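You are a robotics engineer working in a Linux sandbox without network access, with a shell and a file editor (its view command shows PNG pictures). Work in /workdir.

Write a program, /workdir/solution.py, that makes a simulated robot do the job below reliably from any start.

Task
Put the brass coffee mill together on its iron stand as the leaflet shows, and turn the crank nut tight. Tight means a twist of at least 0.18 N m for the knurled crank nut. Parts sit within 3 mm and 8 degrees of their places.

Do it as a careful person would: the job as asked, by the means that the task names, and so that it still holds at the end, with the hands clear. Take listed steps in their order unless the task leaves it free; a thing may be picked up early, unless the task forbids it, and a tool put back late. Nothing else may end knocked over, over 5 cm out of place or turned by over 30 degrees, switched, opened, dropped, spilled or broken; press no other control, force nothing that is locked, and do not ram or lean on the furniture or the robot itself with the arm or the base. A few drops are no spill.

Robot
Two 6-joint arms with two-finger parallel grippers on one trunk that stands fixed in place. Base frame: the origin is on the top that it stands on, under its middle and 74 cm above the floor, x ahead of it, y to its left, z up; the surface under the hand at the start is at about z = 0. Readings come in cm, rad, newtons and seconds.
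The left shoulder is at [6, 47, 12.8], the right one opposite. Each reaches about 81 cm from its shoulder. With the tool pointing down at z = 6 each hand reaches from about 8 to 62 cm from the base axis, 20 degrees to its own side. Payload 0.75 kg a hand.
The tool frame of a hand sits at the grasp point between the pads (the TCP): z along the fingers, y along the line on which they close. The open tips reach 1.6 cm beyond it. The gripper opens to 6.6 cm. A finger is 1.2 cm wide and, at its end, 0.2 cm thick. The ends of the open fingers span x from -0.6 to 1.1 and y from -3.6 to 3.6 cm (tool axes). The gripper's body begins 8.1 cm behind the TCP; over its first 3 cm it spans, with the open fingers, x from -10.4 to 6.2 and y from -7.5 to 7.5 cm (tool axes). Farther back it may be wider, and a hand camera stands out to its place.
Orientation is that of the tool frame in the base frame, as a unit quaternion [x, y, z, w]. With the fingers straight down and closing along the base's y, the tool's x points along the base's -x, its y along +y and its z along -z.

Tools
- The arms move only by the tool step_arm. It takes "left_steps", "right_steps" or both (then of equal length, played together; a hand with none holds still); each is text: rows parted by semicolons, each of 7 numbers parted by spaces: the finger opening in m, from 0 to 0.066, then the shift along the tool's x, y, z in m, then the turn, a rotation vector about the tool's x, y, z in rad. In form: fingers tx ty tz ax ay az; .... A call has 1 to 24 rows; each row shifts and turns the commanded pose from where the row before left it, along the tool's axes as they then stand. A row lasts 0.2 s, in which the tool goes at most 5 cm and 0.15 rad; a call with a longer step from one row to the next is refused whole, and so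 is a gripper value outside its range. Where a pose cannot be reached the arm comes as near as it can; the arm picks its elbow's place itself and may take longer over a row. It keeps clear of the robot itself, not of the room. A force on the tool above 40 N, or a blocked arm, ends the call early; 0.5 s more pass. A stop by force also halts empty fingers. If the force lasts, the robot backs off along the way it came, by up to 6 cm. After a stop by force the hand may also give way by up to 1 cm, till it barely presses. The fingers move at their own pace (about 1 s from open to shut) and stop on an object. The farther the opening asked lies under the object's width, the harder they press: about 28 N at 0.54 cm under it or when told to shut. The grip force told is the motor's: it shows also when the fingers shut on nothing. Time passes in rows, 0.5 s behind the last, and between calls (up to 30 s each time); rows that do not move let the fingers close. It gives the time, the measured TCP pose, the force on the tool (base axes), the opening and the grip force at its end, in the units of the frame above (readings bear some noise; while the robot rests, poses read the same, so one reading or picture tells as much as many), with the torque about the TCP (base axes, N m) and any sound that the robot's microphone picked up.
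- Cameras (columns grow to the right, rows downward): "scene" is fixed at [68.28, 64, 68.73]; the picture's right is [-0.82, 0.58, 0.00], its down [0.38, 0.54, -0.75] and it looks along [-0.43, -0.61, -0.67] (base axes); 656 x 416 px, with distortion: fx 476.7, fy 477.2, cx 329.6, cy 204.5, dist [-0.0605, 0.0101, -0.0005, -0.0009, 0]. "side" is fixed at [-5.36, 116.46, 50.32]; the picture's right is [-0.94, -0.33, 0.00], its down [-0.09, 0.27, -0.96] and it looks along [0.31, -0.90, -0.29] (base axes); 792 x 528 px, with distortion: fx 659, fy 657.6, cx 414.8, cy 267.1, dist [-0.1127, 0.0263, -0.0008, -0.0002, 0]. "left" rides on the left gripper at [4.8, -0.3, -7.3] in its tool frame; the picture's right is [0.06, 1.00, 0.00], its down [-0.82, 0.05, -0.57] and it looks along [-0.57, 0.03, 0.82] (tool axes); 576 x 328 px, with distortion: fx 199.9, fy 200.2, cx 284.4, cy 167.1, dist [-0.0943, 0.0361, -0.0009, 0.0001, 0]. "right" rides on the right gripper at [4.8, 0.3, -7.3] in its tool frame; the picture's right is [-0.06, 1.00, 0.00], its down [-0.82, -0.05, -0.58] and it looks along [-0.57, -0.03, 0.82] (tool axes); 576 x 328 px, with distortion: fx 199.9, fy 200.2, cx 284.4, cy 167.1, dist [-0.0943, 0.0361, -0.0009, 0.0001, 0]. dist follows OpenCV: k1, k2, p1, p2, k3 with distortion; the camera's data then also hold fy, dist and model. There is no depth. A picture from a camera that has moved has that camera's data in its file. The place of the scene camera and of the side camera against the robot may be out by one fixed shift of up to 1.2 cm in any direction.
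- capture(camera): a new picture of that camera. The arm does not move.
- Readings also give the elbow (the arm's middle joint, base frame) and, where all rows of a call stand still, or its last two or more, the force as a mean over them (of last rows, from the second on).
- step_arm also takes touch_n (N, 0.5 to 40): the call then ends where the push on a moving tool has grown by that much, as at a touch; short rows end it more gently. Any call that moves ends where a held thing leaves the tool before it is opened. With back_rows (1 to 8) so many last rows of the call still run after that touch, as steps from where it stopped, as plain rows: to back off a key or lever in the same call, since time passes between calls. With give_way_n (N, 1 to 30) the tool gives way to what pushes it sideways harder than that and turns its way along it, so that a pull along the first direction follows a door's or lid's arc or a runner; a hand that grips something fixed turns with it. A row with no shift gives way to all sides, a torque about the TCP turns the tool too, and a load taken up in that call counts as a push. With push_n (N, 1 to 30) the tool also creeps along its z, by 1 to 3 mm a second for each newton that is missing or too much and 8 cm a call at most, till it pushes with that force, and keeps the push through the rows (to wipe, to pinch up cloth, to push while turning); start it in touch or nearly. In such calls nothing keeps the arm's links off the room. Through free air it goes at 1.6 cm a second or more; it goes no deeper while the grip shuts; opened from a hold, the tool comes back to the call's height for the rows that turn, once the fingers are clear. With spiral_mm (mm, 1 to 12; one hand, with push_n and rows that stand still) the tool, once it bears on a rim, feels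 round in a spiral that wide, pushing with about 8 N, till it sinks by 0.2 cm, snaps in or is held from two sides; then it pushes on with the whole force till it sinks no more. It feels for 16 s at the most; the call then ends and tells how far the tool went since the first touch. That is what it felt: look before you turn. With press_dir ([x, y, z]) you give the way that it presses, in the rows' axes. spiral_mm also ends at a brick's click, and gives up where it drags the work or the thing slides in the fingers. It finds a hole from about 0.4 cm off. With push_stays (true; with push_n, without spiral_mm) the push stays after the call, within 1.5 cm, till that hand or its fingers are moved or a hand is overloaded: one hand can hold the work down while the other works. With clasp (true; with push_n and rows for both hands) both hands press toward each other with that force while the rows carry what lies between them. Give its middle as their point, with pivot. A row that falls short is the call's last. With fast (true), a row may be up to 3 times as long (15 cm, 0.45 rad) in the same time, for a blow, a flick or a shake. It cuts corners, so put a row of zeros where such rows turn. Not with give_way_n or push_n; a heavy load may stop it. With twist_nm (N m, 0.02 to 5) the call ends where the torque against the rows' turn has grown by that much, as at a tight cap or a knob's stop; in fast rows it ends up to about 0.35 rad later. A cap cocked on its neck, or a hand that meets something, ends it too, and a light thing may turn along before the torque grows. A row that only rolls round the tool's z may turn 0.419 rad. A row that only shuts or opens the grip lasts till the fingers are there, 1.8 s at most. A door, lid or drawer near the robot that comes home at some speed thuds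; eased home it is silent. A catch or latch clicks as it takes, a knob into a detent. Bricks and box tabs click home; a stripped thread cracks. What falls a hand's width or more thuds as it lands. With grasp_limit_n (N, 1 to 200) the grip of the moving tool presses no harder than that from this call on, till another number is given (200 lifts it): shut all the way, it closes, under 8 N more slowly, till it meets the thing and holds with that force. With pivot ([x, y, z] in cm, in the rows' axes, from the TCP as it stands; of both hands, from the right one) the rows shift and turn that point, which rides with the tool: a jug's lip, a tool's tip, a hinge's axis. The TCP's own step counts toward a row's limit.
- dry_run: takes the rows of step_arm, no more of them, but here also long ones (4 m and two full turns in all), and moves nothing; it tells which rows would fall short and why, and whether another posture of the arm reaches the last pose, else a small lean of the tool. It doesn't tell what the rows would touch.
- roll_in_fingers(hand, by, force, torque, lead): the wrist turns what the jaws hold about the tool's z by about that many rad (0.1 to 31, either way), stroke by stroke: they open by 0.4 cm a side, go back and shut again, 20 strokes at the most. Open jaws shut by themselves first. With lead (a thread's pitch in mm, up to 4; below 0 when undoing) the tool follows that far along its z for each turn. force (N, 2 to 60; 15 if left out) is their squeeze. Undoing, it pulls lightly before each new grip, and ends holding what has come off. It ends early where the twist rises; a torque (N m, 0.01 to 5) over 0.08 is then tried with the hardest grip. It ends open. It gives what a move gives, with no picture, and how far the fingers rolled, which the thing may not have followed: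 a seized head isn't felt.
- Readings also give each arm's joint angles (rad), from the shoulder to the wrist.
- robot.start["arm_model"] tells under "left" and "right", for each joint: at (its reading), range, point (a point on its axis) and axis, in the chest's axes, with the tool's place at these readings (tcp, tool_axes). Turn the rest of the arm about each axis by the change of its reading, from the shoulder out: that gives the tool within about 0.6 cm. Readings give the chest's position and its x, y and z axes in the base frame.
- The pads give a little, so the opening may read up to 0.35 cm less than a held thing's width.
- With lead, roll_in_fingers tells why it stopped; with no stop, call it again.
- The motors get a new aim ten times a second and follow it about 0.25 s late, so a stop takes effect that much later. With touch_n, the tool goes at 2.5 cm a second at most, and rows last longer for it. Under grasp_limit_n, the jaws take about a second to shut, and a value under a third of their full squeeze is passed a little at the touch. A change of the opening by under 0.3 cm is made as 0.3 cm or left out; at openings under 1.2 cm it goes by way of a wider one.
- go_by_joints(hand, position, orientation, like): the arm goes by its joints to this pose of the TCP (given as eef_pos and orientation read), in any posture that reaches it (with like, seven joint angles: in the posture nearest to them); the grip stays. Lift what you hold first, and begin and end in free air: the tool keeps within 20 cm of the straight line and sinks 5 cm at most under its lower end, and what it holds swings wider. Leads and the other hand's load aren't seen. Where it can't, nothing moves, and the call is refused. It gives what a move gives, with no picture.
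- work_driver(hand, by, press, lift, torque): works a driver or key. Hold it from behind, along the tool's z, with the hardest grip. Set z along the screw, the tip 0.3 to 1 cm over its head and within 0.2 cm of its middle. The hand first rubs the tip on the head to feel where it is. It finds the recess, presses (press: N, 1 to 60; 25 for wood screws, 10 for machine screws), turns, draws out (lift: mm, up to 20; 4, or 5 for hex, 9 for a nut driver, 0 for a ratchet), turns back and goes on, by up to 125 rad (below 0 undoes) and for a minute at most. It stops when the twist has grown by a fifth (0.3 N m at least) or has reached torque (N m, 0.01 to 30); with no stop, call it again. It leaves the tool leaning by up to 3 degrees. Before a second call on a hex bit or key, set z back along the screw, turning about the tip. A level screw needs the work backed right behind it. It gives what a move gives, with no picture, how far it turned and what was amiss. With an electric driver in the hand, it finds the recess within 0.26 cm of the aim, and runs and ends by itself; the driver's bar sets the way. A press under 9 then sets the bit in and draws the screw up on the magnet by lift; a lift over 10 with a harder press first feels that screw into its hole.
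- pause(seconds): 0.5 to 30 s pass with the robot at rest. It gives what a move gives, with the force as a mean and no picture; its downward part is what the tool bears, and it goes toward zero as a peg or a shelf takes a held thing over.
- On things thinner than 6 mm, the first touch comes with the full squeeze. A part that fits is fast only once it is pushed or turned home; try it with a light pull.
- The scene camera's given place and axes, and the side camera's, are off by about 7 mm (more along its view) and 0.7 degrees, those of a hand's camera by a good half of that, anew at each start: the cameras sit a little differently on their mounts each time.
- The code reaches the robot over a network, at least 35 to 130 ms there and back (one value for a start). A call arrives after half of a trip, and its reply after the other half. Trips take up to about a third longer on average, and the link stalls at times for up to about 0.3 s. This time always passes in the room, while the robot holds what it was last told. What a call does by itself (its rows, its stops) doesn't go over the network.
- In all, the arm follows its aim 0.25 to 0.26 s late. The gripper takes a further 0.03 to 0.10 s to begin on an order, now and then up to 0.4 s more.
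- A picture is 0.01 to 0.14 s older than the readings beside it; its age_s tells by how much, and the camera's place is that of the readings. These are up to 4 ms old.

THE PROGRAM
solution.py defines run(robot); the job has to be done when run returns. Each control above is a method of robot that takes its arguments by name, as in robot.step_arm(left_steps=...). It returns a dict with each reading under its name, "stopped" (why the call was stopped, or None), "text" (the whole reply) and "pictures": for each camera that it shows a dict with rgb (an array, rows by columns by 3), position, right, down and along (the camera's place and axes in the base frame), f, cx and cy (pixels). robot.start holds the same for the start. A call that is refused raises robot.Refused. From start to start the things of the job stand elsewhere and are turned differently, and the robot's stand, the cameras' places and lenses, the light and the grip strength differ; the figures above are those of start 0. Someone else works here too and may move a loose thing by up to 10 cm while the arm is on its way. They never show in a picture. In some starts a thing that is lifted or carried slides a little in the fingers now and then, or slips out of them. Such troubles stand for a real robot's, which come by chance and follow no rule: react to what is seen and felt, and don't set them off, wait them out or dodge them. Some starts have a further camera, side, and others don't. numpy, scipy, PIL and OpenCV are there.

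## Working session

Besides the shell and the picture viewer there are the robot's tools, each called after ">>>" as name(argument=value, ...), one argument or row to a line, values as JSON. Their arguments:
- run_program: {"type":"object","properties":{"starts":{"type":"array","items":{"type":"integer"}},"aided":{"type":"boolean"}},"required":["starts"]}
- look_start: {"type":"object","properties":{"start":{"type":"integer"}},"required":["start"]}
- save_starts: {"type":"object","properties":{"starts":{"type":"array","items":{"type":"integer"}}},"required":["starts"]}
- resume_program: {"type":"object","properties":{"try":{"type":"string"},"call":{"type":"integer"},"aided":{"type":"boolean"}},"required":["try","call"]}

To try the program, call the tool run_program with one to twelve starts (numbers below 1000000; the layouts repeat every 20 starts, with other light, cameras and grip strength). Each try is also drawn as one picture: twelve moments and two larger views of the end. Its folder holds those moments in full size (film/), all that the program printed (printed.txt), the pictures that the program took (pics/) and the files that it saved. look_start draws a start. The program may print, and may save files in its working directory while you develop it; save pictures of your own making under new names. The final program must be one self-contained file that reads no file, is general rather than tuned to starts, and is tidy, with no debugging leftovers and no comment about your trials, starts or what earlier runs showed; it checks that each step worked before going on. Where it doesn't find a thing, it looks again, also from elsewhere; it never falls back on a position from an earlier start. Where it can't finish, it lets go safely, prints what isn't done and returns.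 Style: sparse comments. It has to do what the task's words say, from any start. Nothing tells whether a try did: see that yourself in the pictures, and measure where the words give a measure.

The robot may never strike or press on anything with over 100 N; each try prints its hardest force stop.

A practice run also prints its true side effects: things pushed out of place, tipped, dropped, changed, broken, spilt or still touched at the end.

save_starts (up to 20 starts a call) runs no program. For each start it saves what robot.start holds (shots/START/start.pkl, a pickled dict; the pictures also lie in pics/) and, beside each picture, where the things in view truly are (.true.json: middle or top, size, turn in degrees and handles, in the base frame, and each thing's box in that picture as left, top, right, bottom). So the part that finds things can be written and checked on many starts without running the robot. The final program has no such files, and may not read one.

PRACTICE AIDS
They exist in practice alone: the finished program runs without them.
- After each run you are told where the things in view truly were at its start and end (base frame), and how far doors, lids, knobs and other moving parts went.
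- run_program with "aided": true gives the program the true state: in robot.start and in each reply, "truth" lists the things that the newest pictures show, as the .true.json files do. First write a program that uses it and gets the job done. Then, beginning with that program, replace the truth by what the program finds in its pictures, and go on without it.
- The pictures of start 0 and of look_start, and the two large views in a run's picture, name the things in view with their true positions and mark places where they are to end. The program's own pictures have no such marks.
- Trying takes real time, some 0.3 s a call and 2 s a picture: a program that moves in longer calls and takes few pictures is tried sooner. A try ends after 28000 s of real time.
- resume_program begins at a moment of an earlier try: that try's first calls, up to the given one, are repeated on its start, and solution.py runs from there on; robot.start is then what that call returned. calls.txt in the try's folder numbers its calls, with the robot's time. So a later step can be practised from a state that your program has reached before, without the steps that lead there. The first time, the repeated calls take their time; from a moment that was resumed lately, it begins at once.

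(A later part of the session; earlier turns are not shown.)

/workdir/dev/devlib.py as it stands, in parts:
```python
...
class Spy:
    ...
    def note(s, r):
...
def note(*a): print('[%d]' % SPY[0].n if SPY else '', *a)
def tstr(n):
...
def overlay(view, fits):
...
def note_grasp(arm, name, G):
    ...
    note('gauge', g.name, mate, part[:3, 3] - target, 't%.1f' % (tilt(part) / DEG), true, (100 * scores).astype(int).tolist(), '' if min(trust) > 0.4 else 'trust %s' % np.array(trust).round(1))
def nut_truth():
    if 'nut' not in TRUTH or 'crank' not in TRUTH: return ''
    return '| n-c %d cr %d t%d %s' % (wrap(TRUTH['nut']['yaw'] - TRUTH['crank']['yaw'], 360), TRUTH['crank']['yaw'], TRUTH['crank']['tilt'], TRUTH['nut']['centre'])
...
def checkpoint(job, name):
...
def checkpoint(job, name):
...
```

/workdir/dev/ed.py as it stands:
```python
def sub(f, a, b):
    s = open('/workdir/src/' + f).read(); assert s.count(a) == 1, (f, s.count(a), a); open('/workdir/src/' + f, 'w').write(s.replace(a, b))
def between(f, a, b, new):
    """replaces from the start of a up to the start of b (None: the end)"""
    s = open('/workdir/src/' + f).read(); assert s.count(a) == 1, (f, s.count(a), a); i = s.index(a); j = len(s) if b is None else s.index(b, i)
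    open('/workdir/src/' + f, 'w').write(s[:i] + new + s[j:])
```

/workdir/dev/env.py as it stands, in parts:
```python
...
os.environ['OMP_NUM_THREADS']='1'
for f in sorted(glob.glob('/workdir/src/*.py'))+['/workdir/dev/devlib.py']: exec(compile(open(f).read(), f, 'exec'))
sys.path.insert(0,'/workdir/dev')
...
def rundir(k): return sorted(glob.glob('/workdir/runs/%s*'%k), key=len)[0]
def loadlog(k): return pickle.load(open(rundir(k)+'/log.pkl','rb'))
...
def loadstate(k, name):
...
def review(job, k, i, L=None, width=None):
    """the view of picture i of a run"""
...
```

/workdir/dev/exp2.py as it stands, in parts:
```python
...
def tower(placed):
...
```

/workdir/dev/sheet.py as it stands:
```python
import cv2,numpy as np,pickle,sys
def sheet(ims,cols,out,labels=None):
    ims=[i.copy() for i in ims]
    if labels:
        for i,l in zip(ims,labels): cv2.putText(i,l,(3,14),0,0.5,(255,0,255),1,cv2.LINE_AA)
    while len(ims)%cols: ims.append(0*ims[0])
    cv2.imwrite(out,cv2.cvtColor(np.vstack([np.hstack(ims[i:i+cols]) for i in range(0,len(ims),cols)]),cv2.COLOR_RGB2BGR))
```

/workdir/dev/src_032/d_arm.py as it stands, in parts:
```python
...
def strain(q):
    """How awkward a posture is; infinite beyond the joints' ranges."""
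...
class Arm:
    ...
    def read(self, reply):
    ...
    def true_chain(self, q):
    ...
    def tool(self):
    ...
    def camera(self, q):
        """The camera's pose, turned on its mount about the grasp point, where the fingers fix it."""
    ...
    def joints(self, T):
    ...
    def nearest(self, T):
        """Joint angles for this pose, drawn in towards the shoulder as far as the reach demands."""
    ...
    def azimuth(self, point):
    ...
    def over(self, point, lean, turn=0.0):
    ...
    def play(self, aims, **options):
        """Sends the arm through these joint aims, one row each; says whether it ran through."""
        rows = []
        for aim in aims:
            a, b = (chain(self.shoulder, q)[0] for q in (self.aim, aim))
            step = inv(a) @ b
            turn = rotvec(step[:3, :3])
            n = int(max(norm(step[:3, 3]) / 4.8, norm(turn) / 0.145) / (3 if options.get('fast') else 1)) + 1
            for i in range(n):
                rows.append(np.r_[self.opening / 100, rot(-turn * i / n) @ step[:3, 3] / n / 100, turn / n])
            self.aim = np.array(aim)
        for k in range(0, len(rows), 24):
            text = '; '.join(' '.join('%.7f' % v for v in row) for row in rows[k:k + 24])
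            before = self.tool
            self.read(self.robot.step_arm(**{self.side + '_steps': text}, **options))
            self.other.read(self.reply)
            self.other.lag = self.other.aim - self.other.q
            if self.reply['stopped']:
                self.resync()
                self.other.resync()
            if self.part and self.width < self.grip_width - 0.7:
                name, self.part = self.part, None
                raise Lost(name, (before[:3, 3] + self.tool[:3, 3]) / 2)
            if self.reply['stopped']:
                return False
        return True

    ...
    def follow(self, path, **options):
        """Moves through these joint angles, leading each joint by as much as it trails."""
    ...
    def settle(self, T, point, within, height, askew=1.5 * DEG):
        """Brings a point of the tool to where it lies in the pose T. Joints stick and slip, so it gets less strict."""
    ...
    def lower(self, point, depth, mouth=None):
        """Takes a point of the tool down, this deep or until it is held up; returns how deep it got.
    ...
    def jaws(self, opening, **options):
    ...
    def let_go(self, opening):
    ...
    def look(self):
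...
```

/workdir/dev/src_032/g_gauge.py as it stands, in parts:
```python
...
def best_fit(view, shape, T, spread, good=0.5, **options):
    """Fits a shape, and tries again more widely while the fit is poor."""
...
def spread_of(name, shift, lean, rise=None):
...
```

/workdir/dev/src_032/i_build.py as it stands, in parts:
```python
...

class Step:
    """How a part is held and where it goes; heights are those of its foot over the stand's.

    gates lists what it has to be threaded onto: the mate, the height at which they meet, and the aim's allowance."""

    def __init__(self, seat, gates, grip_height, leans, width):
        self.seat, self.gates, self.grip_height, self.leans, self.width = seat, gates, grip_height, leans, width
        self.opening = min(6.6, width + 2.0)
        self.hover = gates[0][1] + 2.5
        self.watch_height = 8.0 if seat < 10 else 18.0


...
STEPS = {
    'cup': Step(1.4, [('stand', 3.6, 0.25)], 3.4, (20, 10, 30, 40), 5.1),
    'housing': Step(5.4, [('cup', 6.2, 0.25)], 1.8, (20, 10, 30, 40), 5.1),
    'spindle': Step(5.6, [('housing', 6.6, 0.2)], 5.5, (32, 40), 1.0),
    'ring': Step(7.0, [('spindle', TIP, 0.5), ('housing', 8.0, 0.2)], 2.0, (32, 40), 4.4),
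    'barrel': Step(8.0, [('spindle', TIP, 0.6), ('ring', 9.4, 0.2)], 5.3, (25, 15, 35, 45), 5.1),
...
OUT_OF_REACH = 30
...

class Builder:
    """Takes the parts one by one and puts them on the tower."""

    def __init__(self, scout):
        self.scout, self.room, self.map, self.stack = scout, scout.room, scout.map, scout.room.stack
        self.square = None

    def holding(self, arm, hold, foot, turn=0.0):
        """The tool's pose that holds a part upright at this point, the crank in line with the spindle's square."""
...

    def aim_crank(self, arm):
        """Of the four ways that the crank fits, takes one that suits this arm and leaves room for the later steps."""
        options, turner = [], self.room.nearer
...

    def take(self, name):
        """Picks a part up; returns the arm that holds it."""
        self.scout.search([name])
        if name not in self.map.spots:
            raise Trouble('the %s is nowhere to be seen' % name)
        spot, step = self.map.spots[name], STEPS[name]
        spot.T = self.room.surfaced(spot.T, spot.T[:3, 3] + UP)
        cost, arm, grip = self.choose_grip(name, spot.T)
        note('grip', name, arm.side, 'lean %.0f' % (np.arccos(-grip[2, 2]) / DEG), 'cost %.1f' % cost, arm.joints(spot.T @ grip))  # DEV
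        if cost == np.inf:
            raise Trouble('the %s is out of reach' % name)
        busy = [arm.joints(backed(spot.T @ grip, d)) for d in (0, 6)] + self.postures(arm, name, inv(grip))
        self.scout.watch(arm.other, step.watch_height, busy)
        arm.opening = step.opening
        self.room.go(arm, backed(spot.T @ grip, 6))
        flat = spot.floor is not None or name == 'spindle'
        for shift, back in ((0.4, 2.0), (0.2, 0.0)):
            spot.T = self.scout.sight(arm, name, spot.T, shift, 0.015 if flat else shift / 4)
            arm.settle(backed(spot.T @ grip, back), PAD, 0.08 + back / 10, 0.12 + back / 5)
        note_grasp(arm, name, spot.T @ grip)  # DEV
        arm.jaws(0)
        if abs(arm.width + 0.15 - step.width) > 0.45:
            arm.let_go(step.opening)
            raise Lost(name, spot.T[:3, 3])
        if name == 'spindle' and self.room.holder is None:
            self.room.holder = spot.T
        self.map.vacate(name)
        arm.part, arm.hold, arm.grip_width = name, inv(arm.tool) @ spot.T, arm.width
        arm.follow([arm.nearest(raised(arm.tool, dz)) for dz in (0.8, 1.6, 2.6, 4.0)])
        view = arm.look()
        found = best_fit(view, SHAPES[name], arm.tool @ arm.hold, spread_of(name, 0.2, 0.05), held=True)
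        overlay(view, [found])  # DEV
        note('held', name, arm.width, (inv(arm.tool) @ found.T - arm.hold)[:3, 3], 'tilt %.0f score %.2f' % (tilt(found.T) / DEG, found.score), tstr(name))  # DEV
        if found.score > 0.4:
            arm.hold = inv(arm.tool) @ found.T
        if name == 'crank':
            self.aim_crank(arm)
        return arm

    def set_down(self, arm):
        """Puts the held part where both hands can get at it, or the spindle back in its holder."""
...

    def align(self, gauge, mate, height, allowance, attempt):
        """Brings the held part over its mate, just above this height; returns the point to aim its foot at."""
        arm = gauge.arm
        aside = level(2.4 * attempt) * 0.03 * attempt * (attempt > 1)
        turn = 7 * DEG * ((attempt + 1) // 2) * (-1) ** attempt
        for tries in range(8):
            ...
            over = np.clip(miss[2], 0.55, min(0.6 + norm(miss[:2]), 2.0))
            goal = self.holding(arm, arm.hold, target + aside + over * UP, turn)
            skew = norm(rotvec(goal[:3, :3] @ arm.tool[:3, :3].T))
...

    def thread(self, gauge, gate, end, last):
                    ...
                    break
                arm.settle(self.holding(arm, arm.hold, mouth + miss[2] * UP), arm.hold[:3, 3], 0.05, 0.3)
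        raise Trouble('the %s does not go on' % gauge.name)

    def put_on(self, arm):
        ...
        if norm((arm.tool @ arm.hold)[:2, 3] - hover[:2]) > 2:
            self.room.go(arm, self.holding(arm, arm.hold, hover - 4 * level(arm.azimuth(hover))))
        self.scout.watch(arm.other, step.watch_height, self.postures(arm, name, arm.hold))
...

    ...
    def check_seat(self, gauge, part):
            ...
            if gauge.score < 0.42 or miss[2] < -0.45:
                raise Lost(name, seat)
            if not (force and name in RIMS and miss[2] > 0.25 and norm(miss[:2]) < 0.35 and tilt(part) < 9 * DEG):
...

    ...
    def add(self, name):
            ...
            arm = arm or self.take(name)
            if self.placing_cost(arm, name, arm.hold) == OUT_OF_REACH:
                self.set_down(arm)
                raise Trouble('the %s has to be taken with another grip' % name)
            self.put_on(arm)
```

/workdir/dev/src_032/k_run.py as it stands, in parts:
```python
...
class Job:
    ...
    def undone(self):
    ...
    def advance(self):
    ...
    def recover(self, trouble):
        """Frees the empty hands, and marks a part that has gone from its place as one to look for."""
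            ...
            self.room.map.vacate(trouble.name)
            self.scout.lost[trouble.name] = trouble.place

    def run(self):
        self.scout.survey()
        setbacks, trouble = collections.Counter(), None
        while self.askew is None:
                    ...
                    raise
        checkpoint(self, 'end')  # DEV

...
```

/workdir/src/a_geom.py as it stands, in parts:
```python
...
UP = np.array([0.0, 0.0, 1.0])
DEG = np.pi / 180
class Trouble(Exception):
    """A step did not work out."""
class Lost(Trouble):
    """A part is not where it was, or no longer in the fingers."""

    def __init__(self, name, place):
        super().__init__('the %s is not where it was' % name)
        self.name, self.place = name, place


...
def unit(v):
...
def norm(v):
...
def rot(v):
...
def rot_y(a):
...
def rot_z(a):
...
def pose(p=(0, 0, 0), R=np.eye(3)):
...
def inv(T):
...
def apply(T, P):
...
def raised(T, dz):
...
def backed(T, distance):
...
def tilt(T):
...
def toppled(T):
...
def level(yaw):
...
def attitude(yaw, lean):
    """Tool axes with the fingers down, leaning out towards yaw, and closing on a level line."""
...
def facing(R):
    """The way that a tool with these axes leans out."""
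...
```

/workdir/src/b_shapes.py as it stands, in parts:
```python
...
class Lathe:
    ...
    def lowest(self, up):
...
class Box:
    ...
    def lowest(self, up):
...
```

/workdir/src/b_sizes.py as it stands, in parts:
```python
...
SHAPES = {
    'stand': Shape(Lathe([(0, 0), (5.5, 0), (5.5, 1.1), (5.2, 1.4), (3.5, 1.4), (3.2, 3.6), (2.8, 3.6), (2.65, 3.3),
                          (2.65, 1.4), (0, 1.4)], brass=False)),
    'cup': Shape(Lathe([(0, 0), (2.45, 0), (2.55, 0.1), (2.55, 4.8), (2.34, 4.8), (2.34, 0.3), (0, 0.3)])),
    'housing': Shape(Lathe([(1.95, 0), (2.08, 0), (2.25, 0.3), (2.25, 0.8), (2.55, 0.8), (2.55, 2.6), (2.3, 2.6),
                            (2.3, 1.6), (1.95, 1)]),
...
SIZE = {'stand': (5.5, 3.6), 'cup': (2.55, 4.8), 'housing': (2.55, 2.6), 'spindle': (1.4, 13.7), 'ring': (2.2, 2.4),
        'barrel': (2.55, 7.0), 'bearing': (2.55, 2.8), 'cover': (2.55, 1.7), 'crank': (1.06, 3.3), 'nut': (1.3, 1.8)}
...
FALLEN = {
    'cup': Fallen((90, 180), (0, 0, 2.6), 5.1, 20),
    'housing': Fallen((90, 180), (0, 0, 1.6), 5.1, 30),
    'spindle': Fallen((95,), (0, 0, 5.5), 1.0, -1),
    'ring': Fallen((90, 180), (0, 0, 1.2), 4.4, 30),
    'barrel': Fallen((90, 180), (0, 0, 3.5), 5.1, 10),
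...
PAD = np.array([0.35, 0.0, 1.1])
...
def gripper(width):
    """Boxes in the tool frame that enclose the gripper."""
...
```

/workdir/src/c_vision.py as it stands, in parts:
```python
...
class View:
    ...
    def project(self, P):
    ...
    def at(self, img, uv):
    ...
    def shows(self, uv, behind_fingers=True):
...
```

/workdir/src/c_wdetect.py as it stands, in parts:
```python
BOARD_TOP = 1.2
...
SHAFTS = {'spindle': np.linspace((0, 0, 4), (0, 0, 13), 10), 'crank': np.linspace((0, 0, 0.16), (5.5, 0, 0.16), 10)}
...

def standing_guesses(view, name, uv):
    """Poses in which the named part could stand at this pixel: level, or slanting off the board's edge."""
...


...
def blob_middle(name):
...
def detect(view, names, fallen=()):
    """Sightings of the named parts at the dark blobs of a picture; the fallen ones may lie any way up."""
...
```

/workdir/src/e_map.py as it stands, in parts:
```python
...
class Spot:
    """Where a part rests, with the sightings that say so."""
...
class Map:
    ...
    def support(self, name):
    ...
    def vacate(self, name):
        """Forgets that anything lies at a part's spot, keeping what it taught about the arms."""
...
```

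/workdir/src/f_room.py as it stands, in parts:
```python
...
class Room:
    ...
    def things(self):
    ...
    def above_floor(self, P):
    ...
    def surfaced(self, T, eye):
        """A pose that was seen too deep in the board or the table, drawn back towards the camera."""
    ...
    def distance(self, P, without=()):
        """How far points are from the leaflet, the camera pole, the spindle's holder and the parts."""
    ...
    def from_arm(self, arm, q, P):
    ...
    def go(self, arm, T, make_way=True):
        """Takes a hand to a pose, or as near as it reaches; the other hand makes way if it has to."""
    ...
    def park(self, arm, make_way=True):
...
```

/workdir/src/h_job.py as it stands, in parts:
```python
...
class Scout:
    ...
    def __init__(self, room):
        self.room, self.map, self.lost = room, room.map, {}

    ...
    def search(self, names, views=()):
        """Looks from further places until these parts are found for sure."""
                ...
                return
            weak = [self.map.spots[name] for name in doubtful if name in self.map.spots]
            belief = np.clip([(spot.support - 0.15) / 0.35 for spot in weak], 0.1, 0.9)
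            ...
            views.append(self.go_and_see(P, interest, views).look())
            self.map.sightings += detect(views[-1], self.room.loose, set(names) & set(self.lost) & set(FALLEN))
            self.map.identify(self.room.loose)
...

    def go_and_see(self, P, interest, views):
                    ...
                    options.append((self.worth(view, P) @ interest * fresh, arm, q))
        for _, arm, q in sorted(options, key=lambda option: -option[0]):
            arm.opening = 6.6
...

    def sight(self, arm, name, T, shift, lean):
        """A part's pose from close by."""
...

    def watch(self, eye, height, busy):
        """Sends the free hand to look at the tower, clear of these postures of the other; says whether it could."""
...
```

```bash
cd /workdir && cat > dev/t25.py <<'EOF'
exec(open('/workdir/dev/env.py').read())
import re
def sights(k, names):
    L=loadlog(k); job=loadstate(k,'cup'); job.arms=job.room.arms; byc={e['call']:i for i,e in enumerate(L)}
    seen=set()
    for m in re.finditer(r'\[(\d+)\] sight (\w+) .*score ([\d.]+)', open(rundir(k)+'/printed.txt').read()):
        c,n=int(m[1]),m[2]
        if n in names and float(m[3])>0.5 and c in byc and n not in seen:
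            seen.add(n); i=byc[c]; yield n, c, review(job,k,i,L), L[i]['fits'][-1]['T']
if __name__=='__main__':
  for s in (1,2,4,5,7,8,9,10):
    k='032_start%d'%s; out=[]
    for n,c,v,T in sights(k,('cup','housing','ring','barrel','nut','cover')):
        if n=='barrel':
            z=np.arange(0.25,7,0.25); eye=apply(inv(T),v.T[:3,3]); phi=np.arctan2(eye[1],eye[0])+np.linspace(-0.9,0.9,40)
            P=np.stack(np.broadcast_arrays(2.55*np.cos(phi),2.55*np.sin(phi),z[:,None]),-1); uv=v.project(apply(T,P)); I=np.log(v.at(v.img,uv)[...,0]+10)
            I=np.percentile(I,75,axis=0)-I; print(s,'barrel',(100*I.mean(1)).astype(int).tolist(), '%.2f'%v.shows(uv).mean()); continue
        F=T@pose((0,0,SIZE[n][1]),rot_y(np.pi)); r=[]
        for U in (T,F):
            f=best_fit(v,SHAPES[n],U,spread_of(n,0.2,0.03),0.9); r.append('%.2f/%.0f'%(f.score,f.seen*(f.score-0.4)))
        out.append('%s %s'%(n,' '.join(r)))
    print(s,' | '.join(out))
EOF
python dev/t25.py
```

```text
1 barrel [58, 53, 38, 30, 54, 25, 22, 27, 27, 21, 16, 24, 34, 37, 39, 37, 25, 12, 3, -6, -7, 4, 28, -9, -4, -2, -11] 1.00
1 cup 0.75/86 0.80/70 | housing 0.72/92 0.43/12 | ring 0.79/72 0.69/48 | cover 0.82/63 0.60/34 | nut 0.73/24 0.55/16
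2 barrel [28, 27, 14, 14, 33, 12, 16, 18, 16, 12, 15, 29, 41, 44, 45, 41, 25, 11, 1, -4, -5, 9, 23, -7, 0, -2, -8] 1.00
2 cup 0.69/73 0.73/62 | housing 0.71/94 0.42/6 | ring 0.72/61 0.68/46 | cover 0.78/61 0.62/38 | nut 0.76/27 0.59/20
4 barrel [51, 47, 32, 28, 45, 24, 26, 27, 24, 19, 22, 36, 46, 50, 51, 44, 26, 11, 1, -6, -8, 8, 17, -11, -5, -7, -14] 1.00
4 cup 0.69/70 0.72/54 | housing 0.63/68 0.42/5 | ring 0.81/79 0.75/60 | cover 0.75/58 0.54/26 | nut 0.83/31 0.62/23
5 barrel [25, 22, 11, 11, 30, 9, 14, 17, 14, 10, 13, 27, 37, 41, 43, 39, 24, 11, 1, -4, -5, 8, 23, -6, 0, -1, -6] 1.00
5 cup 0.62/56 0.71/58 | housing 0.66/79 0.37/-12 | ring 0.72/62 0.69/51 | cover 0.79/63 0.56/28 | nut 0.70/24 0.54/16
7 barrel [34, 37, 18, 12, 86, 11, 23, 27, 31, 25, 19, 32, 44, 47, 48, 48, 35, 21, 6, -1, -2, 0, 64, -3, -4, 1, -4] 1.00
7 cup 0.69/72 0.74/60 | housing 0.71/90 0.42/7 | ring 0.85/91 0.78/69 | cover 0.81/73 0.68/52 | nut 0.78/32 0.63/25
8 barrel [44, 43, 23, 18, 61, 17, 29, 32, 29, 23, 24, 41, 57, 61, 64, 62, 41, 20, 4, -4, -6, 0, 42, -7, -6, -1, -8] 1.00
8 cup 0.69/68 0.71/53 | housing 0.72/95 0.41/3 | ring 0.74/58 0.76/54 | cover 0.74/56 0.59/35 | nut 0.86/35 0.62/24
9 barrel [59, 53, 32, 29, 65, 29, 38, 40, 37, 31, 32, 45, 57, 60, 59, 56, 35, 18, 1, -5, -8, 0, 27, -12, -10, -9, -14] 1.00
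9 cup 0.62/60 0.63/45 | housing 0.69/89 0.41/5 | ring 0.75/68 0.73/59 | cover 0.78/69 0.61/41 | nut 0.78/31 0.61/24
10 barrel [38, 40, 23, 15, 47, 14, 20, 22, 19, 14, 18, 33, 45, 48, 50, 46, 30, 14, 3, -5, -7, 4, 31, -9, -4, 0, -10] 1.00
10 cup 0.56/39 0.66/43 | housing 0.77/107 0.47/24 | ring 0.72/61 0.61/36 | cover 0.81/68 0.63/40
```

```bash
cd /workdir && python - <<'EOF'
exec(open('/workdir/dev/ed.py').read())
sub('a_geom.py', '''    def __init__(self, name, place):
        super().__init__('the %s is not where it was' % name)
        self.name, self.place = name, place
''', '''    def __init__(self, name, place, fell=False):
        super().__init__(('the %s has fallen' if fell else 'the %s is not where it was') % name)
        self.name, self.place, self.fell = name, place, fell
''')
sub('d_arm.py', "raise Lost(name, (before[:3, 3] + self.tool[:3, 3]) / 2)", "raise Lost(name, (before[:3, 3] + self.tool[:3, 3]) / 2, True)")

# ---- scout
sub('h_job.py', "self.room, self.map, self.lost = room, room.map, {}", "self.room, self.map, self.lost, self.fallen = room, room.map, {}, set()")
sub('h_job.py', '''            weak = [self.map''', '''            if looks == 7:
                self.fallen.update(name for name in doubtful if name in FALLEN and self.map.support(name) < 0.3)
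            weak = [self.map''')
sub('h_job.py', "set(names) & set(self.lost) & set(FALLEN))", "self.fallen & set(names))")
between('h_job.py', "        for _, arm, q in sorted(options, key=lambda option: -option[0]):", "    def sight(", '''        return self.send(options, 4)

    def send(self, options, margin):
        """Takes a hand to the best of these postures that has room; options are worth, arm and joint angles."""
        room = self.room
        for worth, arm, q in sorted(options, key=lambda option: -option[0]):
            arm.opening = 6.6
            skin, other = arm.skin(q), arm.other
            if worth > -np.inf and min(room.distance(skin).min(), room.above_floor(skin).min()) > margin:
                if room.from_arm(other, other.q, skin).min() < 12:
                    room.park(other)
                room.go(arm, arm.true_chain(q)[0])
                return arm
        raise Trouble('there is no place to look from')

    def close_views(self, point):
        """Three pictures of a point from close by, from sides as different as the hands can reach."""
        views = []
        for _ in range(3):
            options, rays = [], [unit(view.T[:3, 3] - point) for view in views]
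            for arm, lean, turn, back in itertools.product(self.room.arms, (5, 20, 35), range(-90, 91, 30), (6, 9, 13)):
                q = arm.joints(backed(arm.over(point, lean, turn), back))
                fresh = min([1] + [norm(unit(arm.camera(q)[:3, 3] - point) - ray) for ray in rays])
                same = bool(views) and arm is views[-1].arm
                options.append((fresh + 0.3 * same - abs(lean - 20) / 200 - back / 20 - strain(q) / 12, arm, q))
            views.append(self.send(options, 2.2).look())
        return views

    def inspect(self, name):
        """Tells which way up a part lies that may have toppled."""
        middle, poses = blob_middle(name), [self.map.spots[name].T]
        point = apply(poses[0], middle)
        views = self.close_views(point)
        sightings = [s for view in views for s in detect(view, [name], [name]) if norm(apply(s.T, middle) - point) < 5]
        for s in sorted(sightings, key=lambda s: -s.likeness):
            for T in [s.T] + [s.T @ pose(SIZE[name][1] * UP, rot_y(np.pi))] * (name in ('cup', 'ring', 'barrel')):
                if len(poses) < 24 and all(norm((T - U)[:3, 2]) + norm((T - U)[:3, 3]) / 5 > 0.25 for U in poses):
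                    poses.append(T)
        around, verdicts = [(SHAPES[other], U) for other, U in self.room.things().items() if other != name], []
        for T in poses:
            spread = spread_of(name, 0.35, 0.02 if name in SHAFTS else 0.035)
            fits = [best_fit(view, SHAPES[name], T, spread, 0.5, others=around) for view in views]
            weight = sum(evidence(view, name, found) for view, found in zip(views, fits))
            verdicts.append((weight * (1 if toppled(T) else 1.1), max(fits, key=lambda found: found.score * found.seen)))
        note_verdicts(name, verdicts)  # DEV
        found = max(verdicts, key=lambda verdict: verdict[0])[1]
        if found.score < 0.45:
            raise Lost(name, point)
        self.map.spots[name].T, self.map.spots[name].sightings = found.T, ()

''')
sub('c_wdetect.py', '''def standing_guesses(''', '''def evidence(view, name, found):
    """What speaks for one pose of a part against its others. The barrel's tulips have their stems at its foot."""
    weight = found.seen * max(0, found.score - (0.2 if name == 'cup' else 0.4))
    if name == 'barrel' and not toppled(found.T @ pose(R=rot_y(np.pi) if found.T[2, 2] < 0 else np.eye(3))) or name == 'barrel':
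        eye = apply(inv(found.T), view.T[:3, 3])
        arc = 2.55 * np.array([level(np.arctan2(eye[1], eye[0]) + a) for a in np.linspace(-0.9, 0.9, 40)])
        uv = view.project(apply(found.T, arc + np.outer((1.55, 1.8, 2.05, 4.95, 5.2, 5.45), UP)[:, None]))
        light = np.log(view.at(view.img, uv)[..., 0] + 10)
        rough = np.abs(light[:, 4:] + light[:, :-4] - 2 * light[:, 2:-2]).reshape(2, -1).mean(1)
        weight *= 1 + 0.5 * (view.shows(uv).mean() > 0.9) * (rough[0] - rough[1]) / rough.sum()
    return weight


def standing_guesses(''')
sub('c_wdetect.py', "if name == 'barrel' and not toppled(found.T @ pose(R=rot_y(np.pi) if found.T[2, 2] < 0 else np.eye(3))) or name == 'barrel':", "if name == 'barrel':")

# ---- builder
sub('i_build.py', "5.5, (32, 40), 1.0)", "5.5, (32, 40, 50, 56), 1.0)")
sub('i_build.py', "self.opening = min(6.6, width + 2.0)", "self.opening = opening_for(width)")
sub('i_build.py', '''class Step:
''', '''def opening_for(width):
    return min(6.6, round(width + 2.0, 1))


class Step:
''')
between('i_build.py', "class Builder:", "    def aim_crank(", '''def handle_pose(name, yaw, lean):
    """The tool's pose in the frame of a toppled part, for standing it up again."""
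    return pose(FALLEN[name].handle, attitude(yaw, lean)) @ pose(-PAD)


def needs_righting(name, T):
    return toppled(T) and name != 'spindle'


class Builder:
    """Takes the parts one by one and puts them on the tower."""

    def __init__(self, scout):
        self.scout, self.room, self.map, self.stack = scout, scout.room, scout.map, scout.room.stack
        self.square, self.righting = None, False

    def holding(self, arm, name, hold, foot, turn=0.0):
        """The tool's pose that holds a part upright at this point, the crank in line with the spindle's square."""
        yaw = self.square + turn if name == 'crank' == arm.part else arm.azimuth(foot) - facing(hold[:3, :3].T)
        if name == 'spindle' and hold[2, 2] > -np.cos(45 * DEG):
            yaw += np.sign(arm.shoulder[1]) * 35 * DEG  # a hand that leans this far needs its wrist bent sideways
        return pose(foot, rot_z(yaw)) @ inv(hold)

    def postures(self, arm, name, hold):
        """The arm's joint angles as it takes a part down to its seat."""
        heights = np.linspace(STEPS[name].hover, STEPS[name].seat, 3)
        return [arm.joints(self.holding(arm, name, hold, apply(self.room.stand, h * UP))) for h in heights]

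    def placing_cost(self, arm, name, hold):
        return min(OUT_OF_REACH, max(strain(q) for q in self.postures(arm, name, hold)))

    def grip_cost(self, arm, name, G, opening):
        cost = (strain(arm.joints(G)) + strain(arm.joints(backed(G, 6)))) / 2 if G[2, 2] < -0.35 else np.inf
        if cost < np.inf:
            skin = gripper(opening).skin
            P = np.vstack([apply(backed(G, d), skin) for d in (0, 3, 6)])
            room = self.room.distance(P, [name]).min()
            above = self.room.distance(np.vstack([apply(raised(G, d), skin) for d in (4, 9)]), [name]).min()
            cost += 1.5 * max(0, 2.2 - room) ** 2 + 40 * max(0, 0.4 - room) + 2 * max(0, 1.5 - above)
            cost += 30 * max(0, 0.05 - self.room.above_floor(P).min())
        return cost

    def choose_grip(self, name, T):
        """The cost, the arm, the grip and the part's width in it that are best for a part that lies at T."""
        options, leans, righting = [], STEPS[name].leans, needs_righting(name, T)
        grip_at, width = (handle_pose, FALLEN[name].width) if righting else (grip_pose, STEPS[name].width)
        if name == 'crank':
            yaws = np.array([0, np.pi]) + np.pi / 2 * righting
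        else:
            yaws = np.arctan2(T[2, 1], T[2, 0]) + np.arange(0, 360, 15) * DEG
        for arm, lean in itertools.product(self.room.arms, range(-145, 146, 5) if righting else leans):
            if righting:
                later = max(0, abs(lean - 4) - 40) / 15 + max(0, abs(lean - 4) - 52) / 5
            else:
                later = self.placing_cost(arm, name, inv(grip_at(name, 0, lean * DEG))) + abs(lean - leans[0]) / 15
            for grip in [grip_at(name, yaw, lean * DEG) for yaw in yaws]:
                options.append((self.grip_cost(arm, name, T @ grip, opening_for(width)) + later, arm, grip, width))
        return min(options, key=lambda option: option[0])

''')
between('i_build.py', "    def take(self, name):", "    def align(", '''    def take(self, name):
        """Picks a part up; returns the arm that holds it."""
        self.scout.search([name])
        if name not in self.map.spots:
            raise Trouble('the %s is nowhere to be seen' % name)
        if name in self.scout.fallen:
            self.scout.inspect(name)
        spot = self.map.spots[name]
        spot.T = self.room.surfaced(spot.T, spot.T[:3, 3] + UP)
        self.righting = needs_righting(name, spot.T)
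        cost, arm, grip, width = self.choose_grip(name, spot.T)
        note('grip', name, arm.side, 'lean %.0f/%.0f' % (np.arccos(-grip[2, 2]) / DEG, np.arccos(-(spot.T @ grip)[2, 2]) / DEG), 'cost %.1f' % cost, arm.joints(spot.T @ grip))  # DEV
        if cost == np.inf:
            raise Trouble('the %s is out of reach' % name)
        if self.righting:
            self.room.park(arm.other)
        else:
            busy = [arm.joints(backed(spot.T @ grip, d)) for d in (0, 6)] + self.postures(arm, name, inv(grip))
            self.scout.watch(arm.other, STEPS[name].watch_height, busy)
        arm.opening = opening_for(width)
        self.room.go(arm, backed(spot.T @ grip, 6))
        for shift, back in ((0.4, 2.0), (0.2, 0.0)):
            lean = shift / max(4, SIZE[name][1]) if spot.floor is None else 0.015
            spot.T = self.scout.sight(arm, name, spot.T, shift, lean)
            arm.settle(backed(spot.T @ grip, back), PAD, 0.08 + back / 10, 0.12 + back / 5)
        note_grasp(arm, name, spot.T @ grip)  # DEV
        arm.jaws(0)
        if abs(arm.width + 0.15 - width) > 0.45:
            arm.let_go(opening_for(width))
            raise Lost(name, spot.T[:3, 3])
        if name == 'spindle' and self.room.holder is None and not toppled(spot.T):
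            self.room.holder = spot.T
        self.map.vacate(name)
        arm.part, arm.hold, arm.grip_width = name, inv(arm.tool) @ spot.T, arm.width
        arm.follow([arm.nearest(raised(arm.tool, dz)) for dz in (0.8, 1.6, 2.6, 4.0)])
        view = arm.look()
        found = best_fit(view, SHAPES[name], arm.tool @ arm.hold, spread_of(name, 0.2, 0.05), held=True)
        overlay(view, [found])  # DEV
        note('held', name, arm.width, (inv(arm.tool) @ found.T - arm.hold)[:3, 3], 'tilt %.0f score %.2f' % (tilt(found.T) / DEG, found.score), tstr(name))  # DEV
        if found.score > 0.4:
            arm.hold = inv(arm.tool) @ found.T
        if name == 'crank' and not self.righting:
            self.aim_crank(arm)
        return arm

    def resting_place(self, arm, tilts):
        """A free place on the board for the held part, and how it is to be turned and tilted there."""
        name, room, options = arm.part, self.room, []
        places = apply(room.board, [(x, y, BOARD_TOP) for x in range(-9, 10, 3) for y in range(-24, 25, 4)])
        reach = 5.0 if name in SHAFTS else SIZE[name][0]
        costs = 2 * np.maximum(0, 5 + reach - room.distance(places)) + 0.1 * np.hypot(places[:, 0] - 27, places[:, 1])
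        sideways = unit(np.cross(arm.hold[2, :3], UP)) if name != 'crank' else (np.sign(arm.hold[2, 1]), 0, 0)
        middle = (3.6, 0, 1) if name == 'crank' else SIZE[name][1] / 2 * UP
        for angle, yaw in itertools.product(tilts, range(0, 360, 20)):
            T = pose(R=rot_z(yaw * DEG) @ rot(-np.array(sideways) * angle * DEG)) @ pose(-np.array(middle))
            T = raised(T, -SHAPES[name].lowest(T))
            for k in np.argsort(costs)[:12]:
                U = pose(places[k]) @ T
                cost = self.grip_cost(arm, name, U @ inv(arm.hold), opening_for(arm.grip_width + 0.15))
                options.append((cost + costs[k] + angle / 8, U))
        cost, T = min(options, key=lambda option: option[0])
        note('set down', name, 'tilt %.0f lean %.0f cost %.1f' % (tilt(T) / DEG, np.arccos(-(T @ inv(arm.hold))[2, 2]) / DEG, cost), apply(T, middle), arm.joints(T @ inv(arm.hold)))  # DEV
        if cost == np.inf:
            raise Trouble('there is no place for the %s' % name)
        return T

    def set_down(self, arm):
        """Puts the held part where both hands can get at it: on its foot if the grip allows, else on its side."""
        name = arm.part
        self.room.park(arm.other)
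        T = self.resting_place(arm, [*range(0, FALLEN[name].steady + 1, 5), min(95, FALLEN[name].angles[0])])
        self.room.go(arm, raised(T, 4) @ inv(arm.hold))
        arm.settle(raised(T, 1.4) @ inv(arm.hold), PAD, 0.3, 0.2)
        arm.lower(PAD, 2.4)
        self.map.spots[name] = Spot(name, arm.tool @ arm.hold)
        self.scout.fallen.add(name)
        arm.let_go(opening_for(arm.grip_width + 0.15))
        note('released', tstr(name))  # DEV

''')
sub('i_build.py', "turn = 7 * DEG * ((attempt + 1) // 2) * (-1) ** attempt", "turn = (0, 0, 6, -6, 0, 12, -12)[attempt] * DEG")
sub('i_build.py', "goal = self.holding(arm, arm.hold, target", "goal = self.holding(arm, arm.part, arm.hold, target")
sub('i_build.py', "arm.settle(self.holding(arm, arm.hold, mouth", "arm.settle(self.holding(arm, arm.part, arm.hold, mouth")
sub('i_build.py', "self.holding(arm, arm.hold, hover", "self.holding(arm, name, arm.hold, hover")
sub('i_build.py', "raise Lost(name, seat)", "raise Lost(name, seat, True)")
sub('i_build.py', '''            if self.placing_cost(arm, name, arm.hold) == OUT_OF_REACH:
                self.set_down(arm)
                raise Trouble('the %s has to be taken with another grip' % name)
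            self.put_on(arm)
''', '''            if self.righting or self.placing_cost(arm, name, arm.hold) == OUT_OF_REACH:
                self.set_down(arm)
            else:
                self.put_on(arm)
''')
sub('k_run.py', '''            self.scout.lost[trouble.name] = trouble.place
''', '''            self.scout.lost[trouble.name] = trouble.place
            if trouble.fell:
                self.scout.fallen.add(trouble.name)
''')
between('k_run.py', "        setbacks, trouble = collections.Counter(), None", "        checkpoint(self, 'end')", '''        attempts, trouble = collections.Counter(), None
        while self.askew is None:
            attempts[self.undone[0]] += 1
            if attempts[self.undone[0]] > 10:
                raise trouble or Trouble('the grip that is needed cannot be had')
            try:
                if trouble:
                    self.recover(trouble)
                checkpoint(self, self.undone[0].split()[-1 if self.missing else 0])  # DEV
                self.advance()
                trouble = None
            except Trouble as error:
                trouble = error
                print('Setback:', trouble)
                note('setback')  # DEV
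''')
s = open('/workdir/dev/devlib.py').read()
s = s.replace("def nut_truth():", """def note_verdicts(name, verdicts):
    note('verdict', name, ' '.join('%.0f:t%.0f,y%.0f(%.2f)' % (w, tilt(f.T) / DEG, np.arctan2(f.T[1, 2], f.T[0, 2]) / DEG, f.score) for w, f in sorted(verdicts, key=lambda v: -v[0])[:5]), tstr(name))
def nut_truth():""")
open('/workdir/dev/devlib.py', 'w').write(s)
EOF
cat > dev/t26.py <<'EOF'
exec(open('/workdir/dev/env.py').read())
exec(open('/workdir/dev/t25.py').read().split("if __name__")[0].split("\n",1)[1])
for s in (1,2,4,5,7,8,9,10):
    for n,c,v,T in sights('032_start%d'%s,('barrel',)):
        F=T@pose((0,0,SIZE[n][1]),rot_y(np.pi)); r=[]
        for U in (T,F):
            f=best_fit(v,SHAPES[n],U,spread_of(n,0.2,0.03),0.9); r.append('%.0f/%.0f'%(evidence(v,n,f),f.seen*(f.score-0.4)))
        print(s,r)
EOF
python dev/t26.py
```

```text
1 ['123/101', '87/111']
2 ['120/90', '63/96']
4 ['100/77', '57/83']
5 ['112/84', '61/91']
7 ['161/117', '80/129']
8 ['122/89', '62/98']
9 ['111/84', '61/89']
10 ['136/103', '74/110']
```

```bash
cd /workdir && ls && wc -l src/*.py dev/devlib.py && cat mk.sh
```

```text
__pycache__
dev
mk.sh
pics
runs
shots
solution.py
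src
start0
   118 src/a_geom.py
   145 src/b_shapes.py
    63 src/b_sizes.py
   147 src/c_vision.py
   180 src/c_wdetect.py
   275 src/d_arm.py
   114 src/e_map.py
   146 src/f_room.py
   140 src/g_gauge.py
   191 src/h_job.py
   310 src/i_build.py
   185 src/j_nut.py
    85 src/k_run.py
    96 dev/devlib.py
  2195 total
#!/bin/bash
# usage: mk.sh extra files...
cd /workdir; cat src/*.py "$@" > solution.py; python3 -m py_compile solution.py
```

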